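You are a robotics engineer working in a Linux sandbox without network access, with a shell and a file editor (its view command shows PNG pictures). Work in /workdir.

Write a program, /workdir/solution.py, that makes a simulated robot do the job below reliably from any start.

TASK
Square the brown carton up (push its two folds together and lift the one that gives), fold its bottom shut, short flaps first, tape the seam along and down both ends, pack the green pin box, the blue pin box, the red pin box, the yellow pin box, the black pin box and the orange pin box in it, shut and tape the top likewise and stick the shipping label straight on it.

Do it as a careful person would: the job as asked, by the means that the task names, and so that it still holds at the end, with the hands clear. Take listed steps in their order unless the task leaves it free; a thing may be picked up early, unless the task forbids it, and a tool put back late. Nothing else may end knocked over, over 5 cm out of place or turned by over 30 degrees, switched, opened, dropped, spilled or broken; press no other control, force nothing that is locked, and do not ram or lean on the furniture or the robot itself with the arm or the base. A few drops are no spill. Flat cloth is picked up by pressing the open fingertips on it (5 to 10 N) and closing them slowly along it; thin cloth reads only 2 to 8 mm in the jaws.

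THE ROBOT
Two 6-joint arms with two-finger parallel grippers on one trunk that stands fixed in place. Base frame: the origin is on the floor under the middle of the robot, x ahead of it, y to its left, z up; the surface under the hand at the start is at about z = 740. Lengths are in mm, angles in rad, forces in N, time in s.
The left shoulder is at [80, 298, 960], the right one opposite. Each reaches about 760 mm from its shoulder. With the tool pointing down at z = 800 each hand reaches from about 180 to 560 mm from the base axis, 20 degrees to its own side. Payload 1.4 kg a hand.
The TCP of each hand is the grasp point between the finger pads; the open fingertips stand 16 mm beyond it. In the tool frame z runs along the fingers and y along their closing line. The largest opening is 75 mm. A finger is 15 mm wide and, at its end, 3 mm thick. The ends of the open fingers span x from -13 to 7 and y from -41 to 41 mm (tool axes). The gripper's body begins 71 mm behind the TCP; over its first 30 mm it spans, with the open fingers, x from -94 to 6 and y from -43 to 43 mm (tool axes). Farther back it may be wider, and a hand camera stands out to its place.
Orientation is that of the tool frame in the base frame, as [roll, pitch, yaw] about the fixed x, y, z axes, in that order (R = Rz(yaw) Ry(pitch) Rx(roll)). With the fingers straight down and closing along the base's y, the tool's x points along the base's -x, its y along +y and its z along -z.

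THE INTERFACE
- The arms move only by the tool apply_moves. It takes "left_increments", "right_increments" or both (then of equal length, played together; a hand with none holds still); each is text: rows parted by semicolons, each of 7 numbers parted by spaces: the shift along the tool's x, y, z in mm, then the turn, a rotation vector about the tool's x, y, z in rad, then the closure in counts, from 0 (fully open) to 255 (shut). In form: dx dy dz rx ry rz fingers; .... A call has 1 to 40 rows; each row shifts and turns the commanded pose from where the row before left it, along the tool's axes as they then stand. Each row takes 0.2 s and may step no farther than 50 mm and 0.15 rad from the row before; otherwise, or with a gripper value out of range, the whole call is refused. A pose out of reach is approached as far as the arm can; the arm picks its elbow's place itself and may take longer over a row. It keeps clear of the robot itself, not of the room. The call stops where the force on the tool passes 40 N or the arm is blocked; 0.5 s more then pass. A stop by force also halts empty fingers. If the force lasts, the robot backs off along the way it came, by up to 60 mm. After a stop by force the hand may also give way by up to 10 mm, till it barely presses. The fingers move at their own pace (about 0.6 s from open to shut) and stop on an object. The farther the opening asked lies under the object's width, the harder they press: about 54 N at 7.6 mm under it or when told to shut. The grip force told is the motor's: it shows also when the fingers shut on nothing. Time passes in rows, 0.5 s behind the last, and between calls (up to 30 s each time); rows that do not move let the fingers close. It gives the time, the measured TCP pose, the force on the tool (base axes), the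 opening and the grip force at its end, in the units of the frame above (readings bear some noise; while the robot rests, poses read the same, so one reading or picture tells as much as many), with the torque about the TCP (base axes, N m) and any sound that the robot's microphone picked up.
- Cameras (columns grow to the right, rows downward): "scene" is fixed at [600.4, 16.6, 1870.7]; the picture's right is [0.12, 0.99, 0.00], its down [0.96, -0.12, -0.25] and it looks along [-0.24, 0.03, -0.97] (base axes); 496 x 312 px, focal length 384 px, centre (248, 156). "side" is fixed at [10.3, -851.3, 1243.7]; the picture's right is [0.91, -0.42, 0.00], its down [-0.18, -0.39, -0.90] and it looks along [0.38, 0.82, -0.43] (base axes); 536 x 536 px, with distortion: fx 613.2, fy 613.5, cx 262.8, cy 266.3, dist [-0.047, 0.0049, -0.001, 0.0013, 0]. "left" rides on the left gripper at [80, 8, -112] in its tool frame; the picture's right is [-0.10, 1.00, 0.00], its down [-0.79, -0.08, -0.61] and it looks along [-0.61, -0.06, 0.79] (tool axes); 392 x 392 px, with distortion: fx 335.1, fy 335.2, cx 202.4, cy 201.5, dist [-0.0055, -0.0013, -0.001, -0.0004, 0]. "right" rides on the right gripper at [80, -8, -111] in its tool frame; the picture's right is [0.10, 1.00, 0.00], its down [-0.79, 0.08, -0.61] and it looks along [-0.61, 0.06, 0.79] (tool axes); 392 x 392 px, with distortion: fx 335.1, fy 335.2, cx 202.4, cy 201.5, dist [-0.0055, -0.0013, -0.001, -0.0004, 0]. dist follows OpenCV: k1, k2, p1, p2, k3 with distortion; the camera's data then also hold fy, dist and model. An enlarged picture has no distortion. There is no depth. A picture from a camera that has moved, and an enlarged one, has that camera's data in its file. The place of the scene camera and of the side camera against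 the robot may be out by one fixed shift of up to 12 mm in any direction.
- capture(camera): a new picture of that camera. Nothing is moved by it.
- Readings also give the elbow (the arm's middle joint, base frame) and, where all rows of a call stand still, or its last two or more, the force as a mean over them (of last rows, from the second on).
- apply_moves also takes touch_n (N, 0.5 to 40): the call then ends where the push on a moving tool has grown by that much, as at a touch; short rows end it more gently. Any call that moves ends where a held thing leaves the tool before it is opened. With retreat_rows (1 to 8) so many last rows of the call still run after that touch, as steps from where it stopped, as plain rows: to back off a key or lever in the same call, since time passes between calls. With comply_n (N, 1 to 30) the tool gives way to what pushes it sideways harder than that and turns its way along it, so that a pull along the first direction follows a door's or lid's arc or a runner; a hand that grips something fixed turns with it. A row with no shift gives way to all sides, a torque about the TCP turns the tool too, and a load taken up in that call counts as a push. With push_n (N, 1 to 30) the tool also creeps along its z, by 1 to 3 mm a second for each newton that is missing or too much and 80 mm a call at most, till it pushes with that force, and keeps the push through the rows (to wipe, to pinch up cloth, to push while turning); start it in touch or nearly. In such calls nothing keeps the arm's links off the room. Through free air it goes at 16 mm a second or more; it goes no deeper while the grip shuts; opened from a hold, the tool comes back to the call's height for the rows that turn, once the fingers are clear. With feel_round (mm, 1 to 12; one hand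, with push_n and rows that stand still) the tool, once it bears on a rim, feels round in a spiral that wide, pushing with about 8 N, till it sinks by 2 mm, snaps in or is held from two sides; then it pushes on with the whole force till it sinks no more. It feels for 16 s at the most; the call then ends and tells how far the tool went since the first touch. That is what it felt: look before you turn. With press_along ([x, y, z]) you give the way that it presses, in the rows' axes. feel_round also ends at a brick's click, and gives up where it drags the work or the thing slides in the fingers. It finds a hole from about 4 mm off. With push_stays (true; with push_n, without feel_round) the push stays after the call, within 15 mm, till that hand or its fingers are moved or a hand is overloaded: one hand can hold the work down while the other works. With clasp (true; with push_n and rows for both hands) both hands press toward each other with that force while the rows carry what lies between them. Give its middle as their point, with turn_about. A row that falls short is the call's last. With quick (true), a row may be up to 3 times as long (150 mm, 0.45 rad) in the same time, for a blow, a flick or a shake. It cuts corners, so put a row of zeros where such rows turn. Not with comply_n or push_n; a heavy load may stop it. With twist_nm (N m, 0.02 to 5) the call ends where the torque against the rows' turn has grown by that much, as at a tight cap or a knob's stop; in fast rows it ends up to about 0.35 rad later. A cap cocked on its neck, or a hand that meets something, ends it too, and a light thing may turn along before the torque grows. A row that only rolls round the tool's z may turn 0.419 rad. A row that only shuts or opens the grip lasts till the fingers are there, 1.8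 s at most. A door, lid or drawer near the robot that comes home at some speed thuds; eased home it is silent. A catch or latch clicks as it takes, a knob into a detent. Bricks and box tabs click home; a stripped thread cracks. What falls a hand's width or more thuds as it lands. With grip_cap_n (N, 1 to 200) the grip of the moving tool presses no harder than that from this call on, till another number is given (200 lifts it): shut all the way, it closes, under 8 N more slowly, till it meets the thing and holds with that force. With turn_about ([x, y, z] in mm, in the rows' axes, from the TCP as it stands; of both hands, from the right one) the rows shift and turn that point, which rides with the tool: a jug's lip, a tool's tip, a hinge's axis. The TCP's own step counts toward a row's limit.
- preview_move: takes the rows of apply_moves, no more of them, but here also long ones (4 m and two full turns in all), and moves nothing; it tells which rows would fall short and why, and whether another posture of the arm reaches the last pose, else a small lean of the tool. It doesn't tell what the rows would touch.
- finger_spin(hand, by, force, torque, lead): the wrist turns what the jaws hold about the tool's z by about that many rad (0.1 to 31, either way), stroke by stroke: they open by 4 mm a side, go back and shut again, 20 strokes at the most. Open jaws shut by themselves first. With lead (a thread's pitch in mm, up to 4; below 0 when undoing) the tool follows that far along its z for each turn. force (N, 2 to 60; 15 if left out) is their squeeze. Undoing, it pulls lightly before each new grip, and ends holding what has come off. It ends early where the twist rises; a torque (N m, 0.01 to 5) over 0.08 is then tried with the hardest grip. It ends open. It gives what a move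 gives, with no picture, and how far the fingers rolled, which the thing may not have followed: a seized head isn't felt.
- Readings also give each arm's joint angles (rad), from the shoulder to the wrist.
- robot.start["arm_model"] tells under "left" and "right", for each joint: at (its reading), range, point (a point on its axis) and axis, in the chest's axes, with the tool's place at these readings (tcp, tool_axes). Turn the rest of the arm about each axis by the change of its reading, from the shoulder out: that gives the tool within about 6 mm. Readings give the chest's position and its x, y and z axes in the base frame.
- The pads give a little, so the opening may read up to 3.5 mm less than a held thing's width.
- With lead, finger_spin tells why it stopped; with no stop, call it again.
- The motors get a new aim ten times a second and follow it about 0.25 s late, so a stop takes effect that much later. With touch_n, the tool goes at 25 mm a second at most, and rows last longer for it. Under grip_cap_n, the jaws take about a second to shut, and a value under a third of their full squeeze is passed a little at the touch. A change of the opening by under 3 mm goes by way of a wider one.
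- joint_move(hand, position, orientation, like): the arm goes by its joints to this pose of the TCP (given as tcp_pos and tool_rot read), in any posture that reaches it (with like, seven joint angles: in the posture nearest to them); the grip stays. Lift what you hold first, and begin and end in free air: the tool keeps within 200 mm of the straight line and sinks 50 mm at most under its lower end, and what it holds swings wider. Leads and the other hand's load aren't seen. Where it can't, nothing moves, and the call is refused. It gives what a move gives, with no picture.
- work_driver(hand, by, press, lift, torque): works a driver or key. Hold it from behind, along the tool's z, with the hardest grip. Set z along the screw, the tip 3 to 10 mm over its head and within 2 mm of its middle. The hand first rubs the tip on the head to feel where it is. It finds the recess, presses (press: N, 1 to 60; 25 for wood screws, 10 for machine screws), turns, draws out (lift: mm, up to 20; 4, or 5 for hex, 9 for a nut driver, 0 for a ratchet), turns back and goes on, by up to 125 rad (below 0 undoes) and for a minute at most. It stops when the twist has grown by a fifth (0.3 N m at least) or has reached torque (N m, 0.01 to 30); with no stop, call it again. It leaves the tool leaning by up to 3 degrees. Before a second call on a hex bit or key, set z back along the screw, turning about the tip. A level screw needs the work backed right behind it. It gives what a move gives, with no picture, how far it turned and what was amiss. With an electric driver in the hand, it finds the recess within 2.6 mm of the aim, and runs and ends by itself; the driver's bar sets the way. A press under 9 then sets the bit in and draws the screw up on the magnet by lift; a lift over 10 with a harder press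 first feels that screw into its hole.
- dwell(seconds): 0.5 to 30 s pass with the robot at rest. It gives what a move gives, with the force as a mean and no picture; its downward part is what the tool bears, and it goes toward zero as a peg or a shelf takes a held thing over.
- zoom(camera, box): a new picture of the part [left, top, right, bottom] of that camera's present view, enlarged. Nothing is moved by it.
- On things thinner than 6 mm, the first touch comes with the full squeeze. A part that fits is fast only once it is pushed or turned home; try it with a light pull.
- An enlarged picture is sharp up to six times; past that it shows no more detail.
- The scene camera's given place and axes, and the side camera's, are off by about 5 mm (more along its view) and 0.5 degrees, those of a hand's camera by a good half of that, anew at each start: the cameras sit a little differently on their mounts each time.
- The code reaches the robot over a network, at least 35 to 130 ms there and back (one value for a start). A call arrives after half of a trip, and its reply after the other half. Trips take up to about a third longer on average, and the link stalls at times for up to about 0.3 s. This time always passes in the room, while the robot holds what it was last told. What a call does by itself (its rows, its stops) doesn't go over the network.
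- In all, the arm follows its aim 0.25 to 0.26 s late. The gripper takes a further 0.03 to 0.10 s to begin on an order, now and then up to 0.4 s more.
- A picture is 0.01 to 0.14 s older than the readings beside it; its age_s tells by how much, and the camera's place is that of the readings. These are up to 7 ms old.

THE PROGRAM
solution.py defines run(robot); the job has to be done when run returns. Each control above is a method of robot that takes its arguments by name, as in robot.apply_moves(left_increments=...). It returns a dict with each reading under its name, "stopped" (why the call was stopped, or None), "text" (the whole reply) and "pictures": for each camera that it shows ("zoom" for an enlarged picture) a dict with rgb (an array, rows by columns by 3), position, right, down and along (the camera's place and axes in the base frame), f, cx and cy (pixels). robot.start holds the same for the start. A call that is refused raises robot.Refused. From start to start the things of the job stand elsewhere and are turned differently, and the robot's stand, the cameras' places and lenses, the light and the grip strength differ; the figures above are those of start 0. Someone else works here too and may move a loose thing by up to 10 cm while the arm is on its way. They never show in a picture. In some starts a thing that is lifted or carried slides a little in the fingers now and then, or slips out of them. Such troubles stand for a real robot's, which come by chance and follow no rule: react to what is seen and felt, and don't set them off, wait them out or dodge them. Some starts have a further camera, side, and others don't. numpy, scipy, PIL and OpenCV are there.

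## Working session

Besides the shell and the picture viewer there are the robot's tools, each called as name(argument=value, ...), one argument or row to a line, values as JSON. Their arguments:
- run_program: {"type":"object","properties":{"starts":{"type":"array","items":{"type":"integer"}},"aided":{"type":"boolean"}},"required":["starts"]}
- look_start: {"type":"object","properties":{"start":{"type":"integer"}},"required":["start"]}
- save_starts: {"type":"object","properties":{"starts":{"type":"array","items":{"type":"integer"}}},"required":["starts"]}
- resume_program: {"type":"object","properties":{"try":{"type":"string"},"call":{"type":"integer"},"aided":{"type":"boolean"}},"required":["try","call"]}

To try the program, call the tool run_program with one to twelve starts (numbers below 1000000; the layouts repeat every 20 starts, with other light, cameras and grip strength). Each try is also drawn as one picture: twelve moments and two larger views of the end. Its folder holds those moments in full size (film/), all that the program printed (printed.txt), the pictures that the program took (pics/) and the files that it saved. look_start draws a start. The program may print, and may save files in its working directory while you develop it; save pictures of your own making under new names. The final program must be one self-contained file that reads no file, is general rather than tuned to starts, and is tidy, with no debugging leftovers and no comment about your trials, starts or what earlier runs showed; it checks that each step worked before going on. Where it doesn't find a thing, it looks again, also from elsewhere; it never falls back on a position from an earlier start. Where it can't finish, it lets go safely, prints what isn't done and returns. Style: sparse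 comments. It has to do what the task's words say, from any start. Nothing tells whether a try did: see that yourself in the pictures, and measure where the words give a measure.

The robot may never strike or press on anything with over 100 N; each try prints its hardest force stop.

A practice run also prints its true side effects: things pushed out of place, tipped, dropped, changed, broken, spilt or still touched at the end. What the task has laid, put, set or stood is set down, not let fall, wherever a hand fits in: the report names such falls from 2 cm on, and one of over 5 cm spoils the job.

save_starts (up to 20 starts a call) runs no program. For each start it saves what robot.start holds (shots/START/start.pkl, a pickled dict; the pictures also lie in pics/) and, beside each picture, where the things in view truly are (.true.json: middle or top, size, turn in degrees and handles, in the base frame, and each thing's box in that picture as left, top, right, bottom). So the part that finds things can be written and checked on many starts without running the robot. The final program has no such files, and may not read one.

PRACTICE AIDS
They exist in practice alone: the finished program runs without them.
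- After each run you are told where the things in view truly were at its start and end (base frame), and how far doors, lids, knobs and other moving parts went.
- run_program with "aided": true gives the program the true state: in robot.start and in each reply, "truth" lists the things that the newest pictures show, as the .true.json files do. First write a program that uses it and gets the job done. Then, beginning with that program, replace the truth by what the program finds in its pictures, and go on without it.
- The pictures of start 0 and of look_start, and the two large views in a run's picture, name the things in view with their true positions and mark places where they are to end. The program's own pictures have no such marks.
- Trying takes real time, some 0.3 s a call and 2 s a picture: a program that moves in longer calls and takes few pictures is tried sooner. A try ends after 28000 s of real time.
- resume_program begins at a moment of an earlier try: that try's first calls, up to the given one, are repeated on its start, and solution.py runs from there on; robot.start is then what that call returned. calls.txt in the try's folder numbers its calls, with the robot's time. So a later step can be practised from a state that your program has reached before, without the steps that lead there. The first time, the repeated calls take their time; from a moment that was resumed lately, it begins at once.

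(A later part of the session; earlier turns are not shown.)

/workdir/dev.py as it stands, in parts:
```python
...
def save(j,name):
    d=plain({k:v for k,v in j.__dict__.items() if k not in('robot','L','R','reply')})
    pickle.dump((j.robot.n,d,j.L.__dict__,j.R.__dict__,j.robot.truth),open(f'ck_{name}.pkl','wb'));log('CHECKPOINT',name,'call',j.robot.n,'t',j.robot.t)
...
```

run_program(
  starts=[140,141,142,144,146,148,149,151,152,156,158,159],
)

```text
start 140: the program ran to its end; ended at 1100 s after 648 calls; force stops 0; side effects: none; picture: runs/071_start140/film.png
truly, at the start (base frame, mm): brown carton middle [435.0, 86.0, 742.0], turned -84.0 degrees; pin box middle [315.0, 317.0, 755.0], turned -93.0 degrees; brown carton inside top [393.0, 82.0, 823.0], turned -84.0 degrees; pin box middle [355.0, 459.0, 755.0], turned -163.0 degrees; pin box middle [396.0, 262.0, 755.0], turned -49.0 degrees; pin box middle [507.0, 438.0, 755.0], turned -114.0 degrees; pin box middle [525.0, 305.0, 755.0], turned -119.0 degrees; pin box middle [601.0, 437.0, 755.0], turned -71.0 degrees; shipping label middle [326.0, -472.0, 815.0], turned -85.0 degrees; brown carton front bottom flap middle [347.0, 78.0, 742.0], turned to 0.0 degrees (shut 90.0, open 0.0); brown carton left bottom flap middle [347.0, 108.0, 748.0], turned to 0.0 degrees (shut 90.0, open 0.0); brown carton back bottom flap middle [362.0, -81.0, 751.0], turned to 0.0 degrees (shut 90.0, open 0.0); brown carton left wall middle [432.0, 116.0, 748.0], turned to 2.0 degrees (shut 90.0, open 0.0); brown carton back wall middle [451.0, -73.0, 751.0], turned to 178.0 degrees (shut 90.0, open 0.0); brown carton left top flap middle [516.0, 125.0, 748.0], turned to 0.0 degrees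 (shut 90.0, open 0.0); brown carton front top flap middle [523.0, 95.0, 742.0], turned to 0.0 degrees (shut 90.0, open 0.0)
truly, at the end (base frame, mm): brown carton middle [452.0, -35.0, 790.0], turned -87.0 degrees; pin box middle [406.0, -107.0, 762.0], turned 94.0 degrees; brown carton inside top [371.0, -40.0, 748.0], turned -87.0 degrees; pin box middle [344.0, -110.0, 762.0], turned 93.0 degrees; pin box middle [401.0, -20.0, 761.0], turned -86.0 degrees; pin box middle [338.0, -22.0, 761.0], turned 95.0 degrees; pin box middle [401.0, -48.0, 792.0], turned 94.0 degrees; pin box middle [340.0, -53.0, 792.0], turned 94.0 degrees; shipping label middle [333.0, -37.0, 841.0], turned 3.0 degrees; label feeder middle [352.0, -469.0, 777.0], turned -85.0 degrees
truly, parts that move: brown carton front bottom flap turns from 90 (shut) to 0 (open) degrees: 0 at the start, -5.1 to 90.5 on the way, 90 at the end; brown carton left bottom flap turns from 90 (shut) to 0 (open) degrees: 0 at the start, 0 to 171.9 on the way, 89.7 at the end; brown carton back bottom flap turns from 90 (shut) to 0 (open) degrees: 0 at the start, -15.6 to 90.5 on the way, 90 at the end; brown carton left wall turns from 90 (shut) to 0 (open) degrees: 2 at the start, 2 to 135 on the way, 88.1 at the end; brown carton back wall turns from 90 (shut) to 0 (open) degrees: 178 at the start, 45 to 178 on the way, 91.9 at the end; brown carton left top flap turns from 90 (shut) to 0 (open) degrees: 0 at the start, -1.4 to 91.1 on the way, 89.7 at the end; brown carton front top flap turns from 90 (shut) to 0 (open) degrees: 0 at the start, -10.3 to 90.3 on the way, 90 at the end; brown carton back top flap turns from 90 (shut) to 0 (open) degrees: 0 at the start, -1.4 to 90.3 on the way, 90 at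 the end

start 141: the program ran to its end; ended at 1256 s after 760 calls; force stops 0; side effects: none; picture: runs/071_start141/film.png
truly, at the start (base frame, mm): brown carton middle [378.0, 80.0, 742.0], turned -90.0 degrees; pin box middle [650.0, 338.0, 755.0], turned -124.0 degrees; brown carton inside top [336.0, 80.0, 823.0], turned -90.0 degrees; pin box middle [545.0, 404.0, 755.0], turned 3.0 degrees; pin box middle [390.0, 318.0, 755.0], turned 109.0 degrees; pin box middle [310.0, 333.0, 755.0], turned -103.0 degrees; pin box middle [513.0, 264.0, 755.0], turned -161.0 degrees; pin box middle [433.0, 436.0, 755.0], turned -45.0 degrees; shipping label middle [405.0, -471.0, 815.0], turned -82.0 degrees; brown carton back bottom flap middle [289.0, -80.0, 751.0], turned to 0.0 degrees (shut 90.0, open 0.0); brown carton right bottom flap middle [293.0, -110.0, 745.0], turned to -0.0 degrees (shut 90.0, open 0.0); brown carton back wall middle [378.0, -80.0, 751.0], turned to 178.0 degrees (shut 90.0, open 0.0); brown carton front bottom flap middle [289.0, 80.0, 742.0], turned to 0.0 degrees (shut 90.0, open 0.0); brown carton right wall middle [378.0, -110.0, 745.0], turned to 2.0 degrees (shut 90.0, open 0.0); brown carton left bottom flap middle [293.0, 110.0, 748.0], turned to 0.0 degrees (shut 90.0, open 0.0); brown carton left wall middle [378.0, 110.0, 748.0], turned to 2.0 degrees (shut 90.0, open 0.0)
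truly, at the end (base frame, mm): brown carton middle [454.0, -43.0, 790.0], turned -87.0 degrees; pin box middle [409.0, -110.0, 762.0], turned 95.0 degrees; brown carton inside top [373.0, -47.0, 748.0], turned -87.0 degrees; pin box middle [345.0, -114.0, 762.0], turned -88.0 degrees; pin box middle [404.0, -24.0, 761.0], turned 95.0 degrees; pin box middle [341.0, -28.0, 761.0], turned 95.0 degrees; pin box middle [406.0, -58.0, 792.0], turned 94.0 degrees; pin box middle [345.0, -61.0, 792.0], turned -85.0 degrees; shipping label middle [336.0, -41.0, 841.0], turned 4.0 degrees; label feeder middle [431.0, -467.0, 777.0], turned -82.0 degrees
truly, parts that move: brown carton back bottom flap turns from 90 (shut) to 0 (open) degrees: 0 at the start, -13.4 to 90.4 on the way, 90 at the end; brown carton right bottom flap turns from 90 (shut) to 0 (open) degrees: -0 at the start, -0 to 172 on the way, 89.7 at the end; brown carton back wall turns from 90 (shut) to 0 (open) degrees: 178 at the start, 45 to 178 on the way, 92.4 at the end; brown carton front bottom flap turns from 90 (shut) to 0 (open) degrees: 0 at the start, -5.1 to 90.4 on the way, 90 at the end; brown carton right wall turns from 90 (shut) to 0 (open) degrees: 2 at the start, 2 to 135 on the way, 87.6 at the end; brown carton left bottom flap turns from 90 (shut) to 0 (open) degrees: 0 at the start, 0 to 170.8 on the way, 89.7 at the end; brown carton left wall turns from 90 (shut) to 0 (open) degrees: 2 at the start, 2 to 100.9 on the way, 87.6 at the end; brown carton left top flap turns from 90 (shut) to 0 (open) degrees: 0 at the start, -1.3 to 90 on the way, 89.7 at the end

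start 142: the program ran to its end; ended at 1169 s after 669 calls; force stops 1, the hardest at 40 N; side effects: none; picture: runs/071_start142/film.png
truly, at the start (base frame, mm): brown carton middle [334.0, 56.0, 742.0], turned -86.0 degrees; pin box middle [253.0, 223.0, 755.0], turned -28.0 degrees; brown carton inside top [292.0, 53.0, 823.0], turned -86.0 degrees; pin box middle [357.0, 432.0, 755.0], turned -26.0 degrees; pin box middle [356.0, 272.0, 755.0], turned 175.0 degrees; pin box middle [234.0, 397.0, 755.0], turned 14.0 degrees; pin box middle [459.0, 279.0, 755.0], turned -33.0 degrees; pin box middle [470.0, 378.0, 755.0], turned 120.0 degrees; shipping label middle [402.0, -497.0, 815.0], turned -111.0 degrees; brown carton left bottom flap middle [247.0, 80.0, 748.0], turned to 0.0 degrees (shut 90.0, open 0.0); brown carton front bottom flap middle [245.0, 50.0, 742.0], turned to 0.0 degrees (shut 90.0, open 0.0); brown carton left wall middle [332.0, 86.0, 748.0], turned to 2.0 degrees (shut 90.0, open 0.0); brown carton back bottom flap middle [256.0, -110.0, 751.0], turned to 0.0 degrees (shut 90.0, open 0.0); brown carton back wall middle [344.0, -104.0, 751.0], turned to 178.0 degrees (shut 90.0, open 0.0); brown carton left top flap middle [416.0, 91.0, 748.0], turned to 0.0 degrees (shut 90.0, open 0.0); brown carton front top flap middle [422.0, 62.0, 742.0], turned to 0.0 degrees (shut 90.0, open 0.0)
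truly, at the end (base frame, mm): brown carton middle [420.0, -42.0, 790.0], turned -89.0 degrees; pin box middle [370.0, -117.0, 762.0], turned -88.0 degrees; brown carton inside top [338.0, -43.0, 748.0], turned -89.0 degrees; pin box middle [368.0, -21.0, 761.0], turned -90.0 degrees; pin box middle [308.0, -113.0, 762.0], turned 89.0 degrees; pin box middle [307.0, -26.0, 761.0], turned -87.0 degrees; pin box middle [368.0, -43.0, 790.0], turned -88.0 degrees; pin box middle [306.0, -58.0, 792.0], turned 92.0 degrees; shipping label middle [301.0, -36.0, 841.0], turned 1.0 degrees; label feeder middle [426.0, -506.0, 777.0], turned -111.0 degrees; red tape gun middle [366.0, -330.0, 769.0], turned 0.0 degrees
truly, parts that move: brown carton left bottom flap turns from 90 (shut) to 0 (open) degrees: 0 at the start, 0 to 170.7 on the way, 89.7 at the end; brown carton front bottom flap turns from 90 (shut) to 0 (open) degrees: 0 at the start, -10 to 90.4 on the way, 90 at the end; brown carton left wall turns from 90 (shut) to 0 (open) degrees: 2 at the start, 2 to 135 on the way, 87.6 at the end; brown carton back bottom flap turns from 90 (shut) to 0 (open) degrees: 0 at the start, -16.3 to 90.4 on the way, 90 at the end; brown carton back wall turns from 90 (shut) to 0 (open) degrees: 178 at the start, 45 to 178 on the way, 92.4 at the end; brown carton left top flap turns from 90 (shut) to 0 (open) degrees: 0 at the start, -1.5 to 91.6 on the way, 89.7 at the end; brown carton front top flap turns from 90 (shut) to 0 (open) degrees: 0 at the start, -1.2 to 90.3 on the way, 90 at the end; door lever turns from 0 (shut) to 40 (open) degrees: -0 at the start, -0 to -0 on the way, -0 at the end

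start 144: the program ran to its end; ended at 1734 s after 963 calls; force stops 0; side effects: none; picture: runs/071_start144/film.png
truly, at the start (base frame, mm): brown carton middle [304.0, -27.0, 742.0], turned -82.0 degrees; pin box middle [208.0, 188.0, 755.0], turned 95.0 degrees; brown carton inside top [262.0, -33.0, 823.0], turned -82.0 degrees; pin box middle [288.0, 354.0, 755.0], turned 60.0 degrees; pin box middle [316.0, 188.0, 755.0], turned 138.0 degrees; pin box middle [529.0, 259.0, 755.0], turned -24.0 degrees; pin box middle [435.0, 201.0, 755.0], turned -101.0 degrees; pin box middle [562.0, 366.0, 755.0], turned -151.0 degrees; shipping label middle [413.0, -562.0, 815.0], turned -109.0 degrees; brown carton left wall middle [300.0, 3.0, 748.0], turned to 2.0 degrees (shut 90.0, open 0.0); brown carton left bottom flap middle [215.0, -9.0, 748.0], turned to 0.0 degrees (shut 90.0, open 0.0); brown carton front bottom flap middle [216.0, -39.0, 742.0], turned to 0.0 degrees (shut 90.0, open 0.0); brown carton left top flap middle [384.0, 15.0, 748.0], turned to 0.0 degrees (shut 90.0, open 0.0); brown carton front top flap middle [392.0, -15.0, 742.0], turned to 0.0 degrees (shut 90.0, open 0.0); brown carton back wall middle [326.0, -185.0, 751.0], turned to 178.0 degrees (shut 90.0, open 0.0); brown carton back bottom flap middle [238.0, -198.0, 751.0], turned to 0.0 degrees (shut 90.0, open 0.0)
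truly, at the end (base frame, mm): brown carton middle [404.0, -43.0, 790.0], turned -88.0 degrees; pin box middle [353.0, -113.0, 762.0], turned 93.0 degrees; brown carton inside top [322.0, -46.0, 748.0], turned -88.0 degrees; pin box middle [351.0, -27.0, 761.0], turned -87.0 degrees; pin box middle [291.0, -114.0, 762.0], turned 90.0 degrees; pin box middle [289.0, -27.0, 761.0], turned -83.0 degrees; pin box middle [350.0, -61.0, 792.0], turned 93.0 degrees; pin box middle [286.0, -59.0, 792.0], turned 93.0 degrees; shipping label middle [293.0, -49.0, 840.0], turned 0.0 degrees; red tape gun middle [386.0, -400.0, 769.0], turned -4.0 degrees; label feeder middle [438.0, -570.0, 777.0], turned -109.0 degrees; brown carton right wall middle [326.0, -160.0, 790.0], turned to 88.1 degrees (shut 90.0, open 0.0)
truly, parts that move: brown carton left wall turns from 90 (shut) to 0 (open) degrees: 2 at the start, 2 to 135 on the way, 88.1 at the end; brown carton left bottom flap turns from 90 (shut) to 0 (open) degrees: 0 at the start, 0 to 170.9 on the way, 89.7 at the end; brown carton front bottom flap turns from 90 (shut) to 0 (open) degrees: 0 at the start, -6.6 to 90.4 on the way, 90 at the end; brown carton left top flap turns from 90 (shut) to 0 (open) degrees: 0 at the start, -1.5 to 90 on the way, 89.7 at the end; brown carton front top flap turns from 90 (shut) to 0 (open) degrees: 0 at the start, -10.7 to 90.3 on the way, 90 at the end; brown carton back wall turns from 90 (shut) to 0 (open) degrees: 178 at the start, 45 to 178 on the way, 91.9 at the end; brown carton back bottom flap turns from 90 (shut) to 0 (open) degrees: 0 at the start, -18.6 to 90.5 on the way, 90 at the end; brown carton back top flap turns from 90 (shut) to 0 (open) degrees: 0 at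 the start, -18.4 to 90.3 on the way, 90 at the end

start 146: the program ran to its end; ended at 1140 s after 712 calls; force stops 0; side effects: none; picture: runs/071_start146/film.png
truly, at the start (base frame, mm): brown carton middle [339.0, -93.0, 742.0], turned -90.0 degrees; pin box middle [318.0, 136.0, 755.0], turned 20.0 degrees; brown carton inside top [297.0, -93.0, 823.0], turned -90.0 degrees; pin box middle [309.0, 316.0, 755.0], turned -179.0 degrees; pin box middle [521.0, 259.0, 755.0], turned 89.0 degrees; pin box middle [466.0, 135.0, 755.0], turned -159.0 degrees; pin box middle [334.0, 217.0, 755.0], turned 4.0 degrees; shipping label middle [307.0, -613.0, 815.0], turned -69.0 degrees; brown carton left bottom flap middle [255.0, -63.0, 748.0], turned to 0.0 degrees (shut 90.0, open 0.0); brown carton front bottom flap middle [251.0, -93.0, 742.0], turned to 0.0 degrees (shut 90.0, open 0.0); brown carton left wall middle [340.0, -63.0, 748.0], turned to 2.0 degrees (shut 90.0, open 0.0); brown carton back bottom flap middle [250.0, -253.0, 751.0], turned to 0.0 degrees (shut 90.0, open 0.0); brown carton left top flap middle [424.0, -63.0, 748.0], turned to 0.0 degrees (shut 90.0, open 0.0); brown carton back wall middle [339.0, -253.0, 751.0], turned to 178.0 degrees (shut 90.0, open 0.0); brown carton front top flap middle [428.0, -94.0, 742.0], turned to 0.0 degrees (shut 90.0, open 0.0); brown carton right bottom flap middle [253.0, -283.0, 745.0], turned to -0.0 degrees (shut 90.0, open 0.0)
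truly, at the end (base frame, mm): brown carton middle [418.0, -41.0, 790.0], turned -91.0 degrees; pin box middle [368.0, -111.0, 762.0], turned -88.0 degrees; brown carton inside top [336.0, -40.0, 748.0], turned -91.0 degrees; pin box middle [305.0, -111.0, 762.0], turned 90.0 degrees; pin box middle [307.0, -21.0, 761.0], turned 91.0 degrees; pin box middle [369.0, -54.0, 792.0], turned 90.0 degrees; pin box middle [304.0, -57.0, 792.0], turned -90.0 degrees; shipping label middle [311.0, -48.0, 840.0], turned -1.0 degrees; label feeder middle [332.0, -604.0, 777.0], turned -69.0 degrees; red tape gun middle [362.0, -433.0, 769.0], turned 1.0 degrees
truly, parts that move: brown carton left bottom flap turns from 90 (shut) to 0 (open) degrees: 0 at the start, 0 to 171.7 on the way, 89.7 at the end; brown carton front bottom flap turns from 90 (shut) to 0 (open) degrees: 0 at the start, -8.5 to 90.4 on the way, 90 at the end; brown carton left wall turns from 90 (shut) to 0 (open) degrees: 2 at the start, 2 to 135 on the way, 87.6 at the end; brown carton back bottom flap turns from 90 (shut) to 0 (open) degrees: 0 at the start, -18 to 90.4 on the way, 90 at the end; brown carton left top flap turns from 90 (shut) to 0 (open) degrees: 0 at the start, -1.3 to 95.8 on the way, 89.7 at the end; brown carton back wall turns from 90 (shut) to 0 (open) degrees: 178 at the start, 45 to 178 on the way, 92.4 at the end; brown carton front top flap turns from 90 (shut) to 0 (open) degrees: 0 at the start, -2.5 to 90.3 on the way, 90 at the end; brown carton right bottom flap turns from 90 (shut) to 0 (open) degrees: -0 at the start, -0 to 168.4 on the way, 89.7 at the end

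start 148: the program ran to its end; ended at 1348 s after 767 calls; force stops 0; side effects: none; picture: runs/071_start148/film.png
truly, at the start (base frame, mm): brown carton middle [432.0, 64.0, 742.0], turned -84.0 degrees; pin box middle [439.0, 248.0, 755.0], turned -112.0 degrees; brown carton inside top [390.0, 60.0, 823.0], turned -84.0 degrees; pin box middle [300.0, 286.0, 755.0], turned 104.0 degrees; pin box middle [569.0, 325.0, 755.0], turned -63.0 degrees; pin box middle [329.0, 424.0, 755.0], turned 13.0 degrees; pin box middle [523.0, 459.0, 755.0], turned 85.0 degrees; pin box middle [602.0, 427.0, 755.0], turned -174.0 degrees; shipping label middle [448.0, -456.0, 815.0], turned -126.0 degrees; brown carton front bottom flap middle [343.0, 55.0, 742.0], turned to 0.0 degrees (shut 90.0, open 0.0); brown carton left bottom flap middle [344.0, 85.0, 748.0], turned to 0.0 degrees (shut 90.0, open 0.0); brown carton back bottom flap middle [359.0, -104.0, 751.0], turned to 0.0 degrees (shut 90.0, open 0.0); brown carton right bottom flap middle [366.0, -134.0, 745.0], turned to -0.0 degrees (shut 90.0, open 0.0); brown carton left wall middle [429.0, 94.0, 748.0], turned to 2.0 degrees (shut 90.0, open 0.0); brown carton back wall middle [448.0, -95.0, 751.0], turned to 178.0 degrees (shut 90.0, open 0.0); brown carton right wall middle [451.0, -125.0, 745.0], turned to 2.0 degrees (shut 90.0, open 0.0)
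truly, at the end (base frame, mm): brown carton middle [459.0, -44.0, 790.0], turned -89.0 degrees; pin box middle [349.0, -114.0, 762.0], turned -90.0 degrees; brown carton inside top [378.0, -46.0, 748.0], turned -89.0 degrees; pin box middle [412.0, -116.0, 762.0], turned 93.0 degrees; pin box middle [345.0, -30.0, 761.0], turned -87.0 degrees; pin box middle [407.0, -26.0, 761.0], turned -88.0 degrees; pin box middle [411.0, -66.0, 792.0], turned -87.0 degrees; pin box middle [347.0, -58.0, 792.0], turned 93.0 degrees; shipping label middle [339.0, -41.0, 840.0], turned 1.0 degrees; label feeder middle [469.0, -471.0, 777.0], turned -126.0 degrees; red tape gun middle [425.0, -303.0, 769.0], turned 3.0 degrees
truly, parts that move: brown carton front bottom flap turns from 90 (shut) to 0 (open) degrees: 0 at the start, -8.4 to 90.5 on the way, 90 at the end; brown carton left bottom flap turns from 90 (shut) to 0 (open) degrees: 0 at the start, 0 to 172 on the way, 89.7 at the end; brown carton back bottom flap turns from 90 (shut) to 0 (open) degrees: 0 at the start, -14.9 to 90.4 on the way, 90 at the end; brown carton right bottom flap turns from 90 (shut) to 0 (open) degrees: -0 at the start, -0 to 168.2 on the way, 89.7 at the end; brown carton left wall turns from 90 (shut) to 0 (open) degrees: 2 at the start, 2 to 100.9 on the way, 88.6 at the end; brown carton back wall turns from 90 (shut) to 0 (open) degrees: 178 at the start, 45 to 178 on the way, 91.4 at the end; brown carton right wall turns from 90 (shut) to 0 (open) degrees: 2 at the start, 2 to 135 on the way, 88.6 at the end; brown carton left top flap turns from 90 (shut) to 0 (open) degrees: 0 at the start, -1.4 to 90.2 on the way, 89.7 at the end

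start 149: the program ran to its end; ended at 1266 s after 756 calls; force stops 0; side effects: none; picture: runs/071_start149/film.png
truly, at the start (base frame, mm): brown carton middle [302.0, 130.0, 742.0], turned -90.0 degrees; pin box middle [315.0, 465.0, 755.0], turned -4.0 degrees; brown carton inside top [260.0, 130.0, 823.0], turned -90.0 degrees; pin box middle [385.0, 287.0, 755.0], turned 0.0 degrees; pin box middle [436.0, 457.0, 755.0], turned 110.0 degrees; pin box middle [298.0, 385.0, 755.0], turned 14.0 degrees; pin box middle [250.0, 300.0, 755.0], turned -20.0 degrees; pin box middle [521.0, 387.0, 755.0], turned -75.0 degrees; shipping label middle [246.0, -429.0, 815.0], turned -80.0 degrees; brown carton back wall middle [301.0, -30.0, 751.0], turned to 178.0 degrees (shut 90.0, open 0.0); brown carton back bottom flap middle [212.0, -29.0, 751.0], turned to 0.0 degrees (shut 90.0, open 0.0); brown carton front bottom flap middle [213.0, 131.0, 742.0], turned to 0.0 degrees (shut 90.0, open 0.0); brown carton back top flap middle [390.0, -30.0, 751.0], turned to 0.0 degrees (shut 90.0, open 0.0); brown carton left wall middle [302.0, 160.0, 748.0], turned to 2.0 degrees (shut 90.0, open 0.0); brown carton left bottom flap middle [217.0, 161.0, 748.0], turned to 0.0 degrees (shut 90.0, open 0.0); brown carton front top flap middle [391.0, 130.0, 742.0], turned to 0.0 degrees (shut 90.0, open 0.0)
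truly, at the end (base frame, mm): brown carton middle [414.0, -41.0, 790.0], turned -87.0 degrees; pin box middle [307.0, -116.0, 762.0], turned -86.0 degrees; brown carton inside top [333.0, -46.0, 748.0], turned -87.0 degrees; pin box middle [368.0, -113.0, 762.0], turned -85.0 degrees; pin box middle [362.0, -23.0, 761.0], turned 94.0 degrees; pin box middle [302.0, -33.0, 761.0], turned -85.0 degrees; pin box middle [366.0, -56.0, 792.0], turned -85.0 degrees; pin box middle [304.0, -59.0, 792.0], turned 94.0 degrees; shipping label middle [296.0, -45.0, 840.0], turned 4.0 degrees; label feeder middle [271.0, -425.0, 777.0], turned -80.0 degrees; red tape gun middle [360.0, -234.0, 769.0], turned -2.0 degrees
truly, parts that move: brown carton back wall turns from 90 (shut) to 0 (open) degrees: 178 at the start, 45 to 178 on the way, 91.4 at the end; brown carton back bottom flap turns from 90 (shut) to 0 (open) degrees: 0 at the start, -17 to 90.5 on the way, 90 at the end; brown carton front bottom flap turns from 90 (shut) to 0 (open) degrees: 0 at the start, -9.4 to 90.4 on the way, 90 at the end; brown carton back top flap turns from 90 (shut) to 0 (open) degrees: 0 at the start, -1.4 to 90.3 on the way, 89.9 at the end; brown carton left wall turns from 90 (shut) to 0 (open) degrees: 2 at the start, 2 to 135 on the way, 88.6 at the end; brown carton left bottom flap turns from 90 (shut) to 0 (open) degrees: 0 at the start, 0 to 170.7 on the way, 89.7 at the end; brown carton front top flap turns from 90 (shut) to 0 (open) degrees: 0 at the start, -3.2 to 90.3 on the way, 90 at the end; brown carton left top flap turns from 90 (shut) to 0 (open) degrees: 0 at the start, -1.3 to 90.1 on the way, 89.7 at the end

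start 151: the program ran to its end; ended at 1086 s after 668 calls; force stops 0; side effects: none; picture: runs/071_start151/film.png
truly, at the start (base frame, mm): brown carton middle [397.0, 26.0, 742.0], turned -92.0 degrees; pin box middle [357.0, 262.0, 755.0], turned 107.0 degrees; brown carton inside top [355.0, 27.0, 823.0], turned -92.0 degrees; pin box middle [337.0, 364.0, 755.0], turned 147.0 degrees; pin box middle [463.0, 238.0, 755.0], turned -167.0 degrees; pin box middle [574.0, 253.0, 755.0], turned -2.0 degrees; pin box middle [450.0, 342.0, 755.0], turned 161.0 degrees; pin box middle [510.0, 435.0, 755.0], turned 169.0 degrees; shipping label middle [418.0, -536.0, 815.0], turned -102.0 degrees; brown carton front bottom flap middle [308.0, 28.0, 742.0], turned to 0.0 degrees (shut 90.0, open 0.0); brown carton back bottom flap middle [304.0, -131.0, 751.0], turned to 0.0 degrees (shut 90.0, open 0.0); brown carton left bottom flap middle [313.0, 58.0, 748.0], turned to 0.0 degrees (shut 90.0, open 0.0); brown carton left wall middle [398.0, 56.0, 748.0], turned to 2.0 degrees (shut 90.0, open 0.0); brown carton back wall middle [393.0, -134.0, 751.0], turned to 178.0 degrees (shut 90.0, open 0.0); brown carton front top flap middle [486.0, 24.0, 742.0], turned to 0.0 degrees (shut 90.0, open 0.0); brown carton left top flap middle [483.0, 54.0, 748.0], turned to 0.0 degrees (shut 90.0, open 0.0)
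truly, at the end (base frame, mm): brown carton middle [454.0, -39.0, 790.0], turned -89.0 degrees; pin box middle [407.0, -105.0, 762.0], turned 93.0 degrees; brown carton inside top [372.0, -40.0, 748.0], turned -89.0 degrees; pin box middle [401.0, -19.0, 761.0], turned 92.0 degrees; pin box middle [344.0, -116.0, 762.0], turned 91.0 degrees; pin box middle [342.0, -21.0, 761.0], turned -89.0 degrees; pin box middle [405.0, -55.0, 792.0], turned 92.0 degrees; pin box middle [343.0, -42.0, 790.0], turned 91.0 degrees; shipping label middle [334.0, -39.0, 840.0], turned 2.0 degrees; label feeder middle [443.0, -541.0, 777.0], turned -102.0 degrees
truly, parts that move: brown carton front bottom flap turns from 90 (shut) to 0 (open) degrees: 0 at the start, -6.4 to 90.5 on the way, 90 at the end; brown carton back bottom flap turns from 90 (shut) to 0 (open) degrees: 0 at the start, -17.6 to 90.4 on the way, 90 at the end; brown carton left bottom flap turns from 90 (shut) to 0 (open) degrees: 0 at the start, 0 to 172 on the way, 89.7 at the end; brown carton left wall turns from 90 (shut) to 0 (open) degrees: 2 at the start, 2 to 135 on the way, 88.4 at the end; brown carton back wall turns from 90 (shut) to 0 (open) degrees: 178 at the start, 45 to 178 on the way, 91.6 at the end; brown carton front top flap turns from 90 (shut) to 0 (open) degrees: 0 at the start, -2.7 to 90.3 on the way, 90 at the end; brown carton left top flap turns from 90 (shut) to 0 (open) degrees: 0 at the start, -1.5 to 90.7 on the way, 89.7 at the end; brown carton back top flap turns from 90 (shut) to 0 (open) degrees: 0 at the start, -2.1 to 90.3 on the way, 90 at the end

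start 152: the program ran to its end; ended at 1051 s after 633 calls; force stops 0; side effects: none; picture: runs/071_start152/film.png
truly, at the start (base frame, mm): brown carton middle [329.0, 134.0, 742.0], turned -94.0 degrees; pin box middle [259.0, 349.0, 755.0], turned -42.0 degrees; brown carton inside top [287.0, 137.0, 823.0], turned -94.0 degrees; pin box middle [303.0, 535.0, 755.0], turned -102.0 degrees; pin box middle [368.0, 302.0, 755.0], turned -172.0 degrees; pin box middle [379.0, 430.0, 755.0], turned 80.0 degrees; pin box middle [482.0, 370.0, 755.0], turned -17.0 degrees; pin box middle [530.0, 520.0, 755.0], turned -52.0 degrees; shipping label middle [376.0, -434.0, 815.0], turned -70.0 degrees; brown carton back bottom flap middle [230.0, -20.0, 751.0], turned to 0.0 degrees (shut 90.0, open 0.0); brown carton back wall middle [319.0, -25.0, 751.0], turned to 178.0 degrees (shut 90.0, open 0.0); brown carton back top flap middle [407.0, -31.0, 751.0], turned to 0.0 degrees (shut 90.0, open 0.0); brown carton front bottom flap middle [240.0, 140.0, 742.0], turned to 0.0 degrees (shut 90.0, open 0.0); brown carton left bottom flap middle [246.0, 169.0, 748.0], turned to 0.0 degrees (shut 90.0, open 0.0); brown carton left wall middle [331.0, 164.0, 748.0], turned to 2.0 degrees (shut 90.0, open 0.0); brown carton front top flap middle [417.0, 129.0, 742.0], turned to 0.0 degrees (shut 90.0, open 0.0)
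truly, at the end (base frame, mm): brown carton middle [416.0, -29.0, 790.0], turned -87.0 degrees; pin box middle [372.0, -106.0, 762.0], turned -86.0 degrees; brown carton inside top [335.0, -33.0, 748.0], turned -87.0 degrees; pin box middle [365.0, -14.0, 761.0], turned 93.0 degrees; pin box middle [308.0, -101.0, 762.0], turned 93.0 degrees; pin box middle [303.0, -19.0, 761.0], turned -85.0 degrees; pin box middle [365.0, -32.0, 790.0], turned -86.0 degrees; pin box middle [303.0, -51.0, 792.0], turned 93.0 degrees; shipping label middle [303.0, -33.0, 840.0], turned 2.0 degrees; label feeder middle [401.0, -425.0, 777.0], turned -70.0 degrees
truly, parts that move: brown carton back bottom flap turns from 90 (shut) to 0 (open) degrees: 0 at the start, -13.4 to 90.4 on the way, 90 at the end; brown carton back wall turns from 90 (shut) to 0 (open) degrees: 178 at the start, 45 to 178 on the way, 92.4 at the end; brown carton back top flap turns from 90 (shut) to 0 (open) degrees: 0 at the start, -2.5 to 90.3 on the way, 90 at the end; brown carton front bottom flap turns from 90 (shut) to 0 (open) degrees: 0 at the start, -10 to 90.5 on the way, 90 at the end; brown carton left bottom flap turns from 90 (shut) to 0 (open) degrees: 0 at the start, 0 to 171.7 on the way, 89.7 at the end; brown carton left wall turns from 90 (shut) to 0 (open) degrees: 2 at the start, 2 to 135 on the way, 87.6 at the end; brown carton front top flap turns from 90 (shut) to 0 (open) degrees: 0 at the start, -2 to 90.3 on the way, 90 at the end; brown carton left top flap turns from 90 (shut) to 0 (open) degrees: 0 at the start, -1.4 to 97.1 on the way, 89.7 at the end

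start 156: the program ran to its end; ended at 1123 s after 662 calls; force stops 0; side effects: none; picture: runs/071_start156/film.png
truly, at the start (base frame, mm): brown carton middle [439.0, 57.0, 742.0], turned -100.0 degrees; pin box middle [323.0, 270.0, 755.0], turned 157.0 degrees; brown carton inside top [397.0, 65.0, 823.0], turned -100.0 degrees; pin box middle [353.0, 371.0, 755.0], turned 4.0 degrees; pin box middle [494.0, 281.0, 755.0], turned -87.0 degrees; pin box middle [464.0, 395.0, 755.0], turned -75.0 degrees; pin box middle [580.0, 313.0, 755.0], turned -66.0 degrees; pin box middle [566.0, 419.0, 755.0], turned 67.0 degrees; shipping label middle [511.0, -459.0, 815.0], turned -119.0 degrees; brown carton back bottom flap middle [324.0, -85.0, 751.0], turned to 0.0 degrees (shut 90.0, open 0.0); brown carton right bottom flap middle [323.0, -115.0, 745.0], turned to -0.0 degrees (shut 90.0, open 0.0); brown carton front bottom flap middle [351.0, 73.0, 742.0], turned to 0.0 degrees (shut 90.0, open 0.0); brown carton back wall middle [412.0, -100.0, 751.0], turned to 178.0 degrees (shut 90.0, open 0.0); brown carton left bottom flap middle [360.0, 102.0, 748.0], turned to 0.0 degrees (shut 90.0, open 0.0); brown carton left wall middle [444.0, 87.0, 748.0], turned to 2.0 degrees (shut 90.0, open 0.0); brown carton back top flap middle [499.0, -115.0, 751.0], turned to 0.0 degrees (shut 90.0, open 0.0)
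truly, at the end (base frame, mm): brown carton middle [445.0, -41.0, 790.0], turned -87.0 degrees; pin box middle [400.0, -110.0, 762.0], turned 94.0 degrees; brown carton inside top [364.0, -46.0, 748.0], turned -87.0 degrees; pin box middle [395.0, -25.0, 761.0], turned -85.0 degrees; pin box middle [336.0, -124.0, 762.0], turned 94.0 degrees; pin box middle [331.0, -26.0, 762.0], turned 93.0 degrees; pin box middle [396.0, -57.0, 792.0], turned -86.0 degrees; pin box middle [335.0, -49.0, 790.0], turned -86.0 degrees; shipping label middle [323.0, -47.0, 840.0], turned 3.0 degrees; label feeder middle [534.0, -472.0, 777.0], turned -119.0 degrees; red tape gun middle [427.0, -287.0, 769.0], turned 1.0 degrees
truly, parts that move: brown carton back bottom flap turns from 90 (shut) to 0 (open) degrees: 0 at the start, -14.3 to 90.4 on the way, 90 at the end; brown carton right bottom flap turns from 90 (shut) to 0 (open) degrees: -0 at the start, -0 to 172 on the way, 89.7 at the end; brown carton front bottom flap turns from 90 (shut) to 0 (open) degrees: 0 at the start, -7.5 to 90.4 on the way, 90 at the end; brown carton back wall turns from 90 (shut) to 0 (open) degrees: 178 at the start, 45 to 178 on the way, 92.4 at the end; brown carton left bottom flap turns from 90 (shut) to 0 (open) degrees: 0 at the start, 0 to 170.7 on the way, 89.7 at the end; brown carton left wall turns from 90 (shut) to 0 (open) degrees: 2 at the start, 2 to 135 on the way, 87.6 at the end; brown carton back top flap turns from 90 (shut) to 0 (open) degrees: 0 at the start, -1.4 to 90.3 on the way, 90 at the end; brown carton left top flap turns from 90 (shut) to 0 (open) degrees: 0 at the start, -1.5 to 90.8 on the way, 89.7 at the end

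start 158: the program ran to its end; ended at 1156 s after 707 calls; force stops 0; side effects: none; picture: runs/071_start158/film.png
truly, at the start (base frame, mm): brown carton middle [333.0, -3.0, 742.0], turned -82.0 degrees; pin box middle [403.0, 298.0, 755.0], turned 89.0 degrees; brown carton inside top [291.0, -9.0, 823.0], turned -82.0 degrees; pin box middle [321.0, 312.0, 755.0], turned 94.0 degrees; pin box middle [349.0, 166.0, 755.0], turned 89.0 degrees; pin box middle [650.0, 244.0, 755.0], turned -137.0 degrees; pin box middle [534.0, 224.0, 755.0], turned 160.0 degrees; pin box middle [504.0, 388.0, 755.0], turned 53.0 degrees; shipping label middle [374.0, -577.0, 815.0], turned -106.0 degrees; brown carton left bottom flap middle [245.0, 15.0, 748.0], turned to 0.0 degrees (shut 90.0, open 0.0); brown carton front bottom flap middle [245.0, -16.0, 742.0], turned to 0.0 degrees (shut 90.0, open 0.0); brown carton left wall middle [329.0, 27.0, 748.0], turned to 2.0 degrees (shut 90.0, open 0.0); brown carton back bottom flap middle [268.0, -174.0, 751.0], turned to 0.0 degrees (shut 90.0, open 0.0); brown carton back wall middle [356.0, -161.0, 751.0], turned to 178.0 degrees (shut 90.0, open 0.0); brown carton left top flap middle [413.0, 40.0, 748.0], turned to 0.0 degrees (shut 90.0, open 0.0); brown carton front top flap middle [421.0, 10.0, 742.0], turned to 0.0 degrees (shut 90.0, open 0.0)
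truly, at the end (base frame, mm): brown carton middle [459.0, -36.0, 790.0], turned -89.0 degrees; pin box middle [411.0, -111.0, 762.0], turned 93.0 degrees; brown carton inside top [378.0, -38.0, 748.0], turned -89.0 degrees; pin box middle [408.0, -17.0, 761.0], turned 91.0 degrees; pin box middle [350.0, -109.0, 762.0], turned 92.0 degrees; pin box middle [347.0, -21.0, 761.0], turned 92.0 degrees; pin box middle [407.0, -37.0, 790.0], turned 93.0 degrees; pin box middle [350.0, -54.0, 792.0], turned -89.0 degrees; shipping label middle [340.0, -35.0, 840.0], turned 1.0 degrees; label feeder middle [399.0, -585.0, 777.0], turned -106.0 degrees; red tape gun middle [458.0, -395.0, 769.0], turned 10.0 degrees
truly, parts that move: brown carton left bottom flap turns from 90 (shut) to 0 (open) degrees: 0 at the start, 0 to 170.9 on the way, 89.7 at the end; brown carton front bottom flap turns from 90 (shut) to 0 (open) degrees: 0 at the start, -8.9 to 90.4 on the way, 90 at the end; brown carton left wall turns from 90 (shut) to 0 (open) degrees: 2 at the start, 2 to 100.3 on the way, 87.6 at the end; brown carton back bottom flap turns from 90 (shut) to 0 (open) degrees: 0 at the start, -22.7 to 90.4 on the way, 90 at the end; brown carton back wall turns from 90 (shut) to 0 (open) degrees: 178 at the start, 45 to 178 on the way, 92.4 at the end; brown carton left top flap turns from 90 (shut) to 0 (open) degrees: 0 at the start, -1.4 to 90 on the way, 89.7 at the end; brown carton front top flap turns from 90 (shut) to 0 (open) degrees: 0 at the start, -2.6 to 90.3 on the way, 90 at the end; brown carton right bottom flap turns from 90 (shut) to 0 (open) degrees: -0 at the start, -0.1 to 169.5 on the way, 89.7 at the end

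start 159: the program ran to its end; ended at 1433 s after 851 calls; force stops 1, the hardest at 40 N; side effects: none; picture: runs/071_start159/film.png
truly, at the start (base frame, mm): brown carton middle [390.0, 115.0, 742.0], turned -81.0 degrees; pin box middle [376.0, 307.0, 755.0], turned 15.0 degrees; brown carton inside top [349.0, 109.0, 823.0], turned -81.0 degrees; pin box middle [315.0, 480.0, 755.0], turned -110.0 degrees; pin box middle [489.0, 344.0, 755.0], turned 131.0 degrees; pin box middle [407.0, 449.0, 755.0], turned -60.0 degrees; pin box middle [596.0, 347.0, 755.0], turned -26.0 degrees; pin box middle [598.0, 459.0, 755.0], turned -134.0 degrees; shipping label middle [415.0, -419.0, 815.0], turned -77.0 degrees; brown carton back bottom flap middle [328.0, -57.0, 751.0], turned to 0.0 degrees (shut 90.0, open 0.0); brown carton front bottom flap middle [303.0, 101.0, 742.0], turned to 0.0 degrees (shut 90.0, open 0.0); brown carton left bottom flap middle [302.0, 131.0, 748.0], turned to 0.0 degrees (shut 90.0, open 0.0); brown carton back wall middle [416.0, -42.0, 751.0], turned to 178.0 degrees (shut 90.0, open 0.0); brown carton left wall middle [386.0, 145.0, 748.0], turned to 2.0 degrees (shut 90.0, open 0.0); brown carton back top flap middle [504.0, -28.0, 751.0], turned to 0.0 degrees (shut 90.0, open 0.0); brown carton front top flap middle [478.0, 130.0, 742.0], turned to 0.0 degrees (shut 90.0, open 0.0)
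truly, at the end (base frame, mm): brown carton middle [440.0, -43.0, 790.0], turned -87.0 degrees; pin box middle [393.0, -116.0, 762.0], turned -85.0 degrees; brown carton inside top [358.0, -46.0, 748.0], turned -87.0 degrees; pin box middle [330.0, -115.0, 762.0], turned 94.0 degrees; pin box middle [390.0, -26.0, 761.0], turned 94.0 degrees; pin box middle [328.0, -31.0, 761.0], turned 93.0 degrees; pin box middle [391.0, -56.0, 792.0], turned -87.0 degrees; pin box middle [331.0, -63.0, 792.0], turned 95.0 degrees; shipping label middle [320.0, -39.0, 840.0], turned 3.0 degrees; label feeder middle [441.0, -413.0, 777.0], turned -77.0 degrees
truly, parts that move: brown carton back bottom flap turns from 90 (shut) to 0 (open) degrees: 0 at the start, -11 to 90.5 on the way, 90 at the end; brown carton front bottom flap turns from 90 (shut) to 0 (open) degrees: 0 at the start, -9.8 to 90.5 on the way, 90 at the end; brown carton left bottom flap turns from 90 (shut) to 0 (open) degrees: 0 at the start, 0 to 172 on the way, 89.7 at the end; brown carton back wall turns from 90 (shut) to 0 (open) degrees: 178 at the start, 45 to 178 on the way, 92.4 at the end; brown carton left wall turns from 90 (shut) to 0 (open) degrees: 2 at the start, 2 to 135 on the way, 87.6 at the end; brown carton back top flap turns from 90 (shut) to 0 (open) degrees: 0 at the start, -1.5 to 90.3 on the way, 90 at the end; brown carton front top flap turns from 90 (shut) to 0 (open) degrees: 0 at the start, -6.4 to 90.3 on the way, 90 at the end; brown carton left top flap turns from 90 (shut) to 0 (open) degrees: 0 at the start, -2.6 to 92.1 on the way, 89.7 at the end
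```

```bash
cd /workdir; for d in runs/071_*; do echo "$d: $(wc -c < $d/printed.txt) $(head -c 200 $d/printed.txt)"; done; ls runs/071_start144 runs/071_start144/film | head -40; ls runs/071_start144/pics | wc -l; head -5 runs/071_start144/calls.txt | cut -c1-200; grep -i "stop\|force" runs/071_start142/calls.txt runs/071_start159/calls.txt | cut -c1-260 | head
```

```text
runs/071_start140: 0 
runs/071_start141: 0 
runs/071_start142: 0 
runs/071_start144: 0 
runs/071_start146: 0 
runs/071_start148: 0 
runs/071_start149: 0 
runs/071_start151: 0 
runs/071_start152: 0 
runs/071_start156: 0 
runs/071_start158: 0 
runs/071_start159: 0 
runs/071_start144:
calls.txt
film
film.png
pics
printed.txt
solution.py

runs/071_start144/film:
00_0s.png
01_52s.png
02_105s.png
03_174s.png
04_278s.png
05_431s.png
06_595s.png
07_778s.png
08_960s.png
09_1180s.png
10_1454s.png
11_1734s.png
238
1 0.8 s joint_move
2 1.6 s joint_move
3 5.2 s apply_moves
4 5.3 s zoom
5 5.4 s zoom
```

View /workdir/runs/071_start144/film.png

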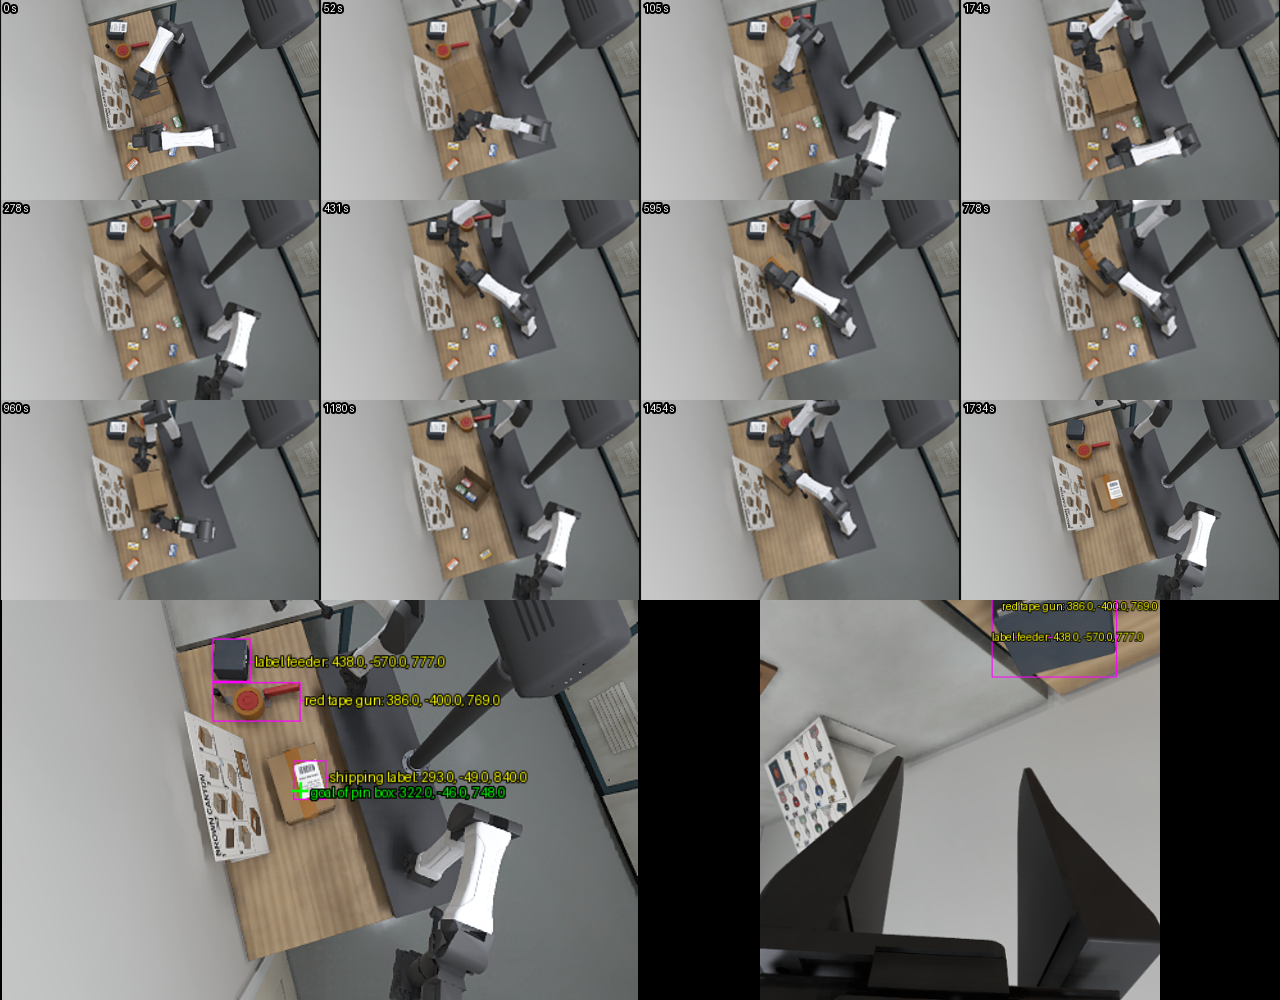

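```bash
cd /workdir && ls runs/071_start144/pics | tail -6; cat > tmp/last.py <<'E'
import glob,sys
from PIL import Image,ImageDraw
ds=sorted(glob.glob(f'runs/{sys.argv[1]}_*'))
W=390
M=Image.new('RGB',(W*4,W*3*((len(ds)+3)//4)//3*1))
ims=[]
for d in ds:
    f=sorted(glob.glob(d+'/pics/*.png'))[int(sys.argv[2]) if len(sys.argv)>2 else -1]
    print(f,Image.open(f).size)
E
python3 tmp/last.py 071; cat runs/071_start144/pics/$(ls runs/071_start144/pics | grep json | tail -1) | head -c 600
```

```text
959_zoom.json
959_zoom.png
960_zoom.json
960_zoom.png
973_zoom.json
973_zoom.png
runs/071_start140/pics/702_zoom.png (496, 312)
runs/071_start141/pics/818_zoom.png (496, 312)
runs/071_start142/pics/725_zoom.png (496, 312)
runs/071_start144/pics/973_zoom.png (496, 312)
runs/071_start146/pics/769_zoom.png (496, 312)
runs/071_start148/pics/825_zoom.png (496, 312)
runs/071_start149/pics/813_zoom.png (496, 312)
runs/071_start151/pics/723_zoom.png (496, 312)
runs/071_start152/pics/686_zoom.png (496, 312)
runs/071_start156/pics/717_zoom.png (496, 312)
runs/071_start158/pics/764_zoom.png (496, 312)
runs/071_start159/pics/911_zoom.png (496, 312)
{"position": [321.0, 187.2, 1877.9], "right": [-0.9586, 0.2848, 0.0], "down": [0.2806, 0.9445, -0.1711], "along": [-0.0487, -0.164, -0.9853], "f": 934.3, "cx": 485.6, "cy": 566.0, "age_s": 0.096}
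```

```bash
cd /workdir && cat > tmp/zs.py <<'E'
import glob,sys,re
from PIL import Image,ImageDraw
d='runs/'+sys.argv[1];t0,t1=map(float,sys.argv[2:4]);cols=int(sys.argv[4]) if len(sys.argv)>4 else 5;W=int(sys.argv[5]) if len(sys.argv)>5 else 320
calls=[l.split() for l in open(d+'/calls.txt')]
z=[(int(c[0]),float(c[1])) for c in calls if c[3]=='zoom']
fs=sorted(glob.glob(d+'/pics/*_zoom.png'),key=lambda f:int(f.split('/')[-1].split('_')[0]))
print(len(z),len(fs))
sel=[(c,f) for c,f in zip(z[::-1],fs[::-1]) if t0<=c[1]<=t1][::-1]
H=W*312//496
M=Image.new('RGB',(W*cols,H*((len(sel)+cols-1)//cols)))
for i,(c,f) in enumerate(sel):
    im=Image.open(f).convert('RGB');im.thumbnail((W,H));D=ImageDraw.Draw(im);D.rectangle((0,0,130,11),fill='black');D.text((2,0),f'#{c[0]} {c[1]:.0f}s {f.split("/")[-1][:-9]}');M.paste(im,(i%cols*W,i//cols*H))
M.save('tmp/m.png');print(len(sel),[ (c[0],c[1]) for c in calls if c[3]=='joint_move' and t0<=float(c[1])<=t1])
E
python3 tmp/zs.py 071_start144 260 960 5 320
```

```text
115 115
32 [('206', '367.3'), ('219', '393.1'), ('354', '665.2'), ('368', '694.7')]
```

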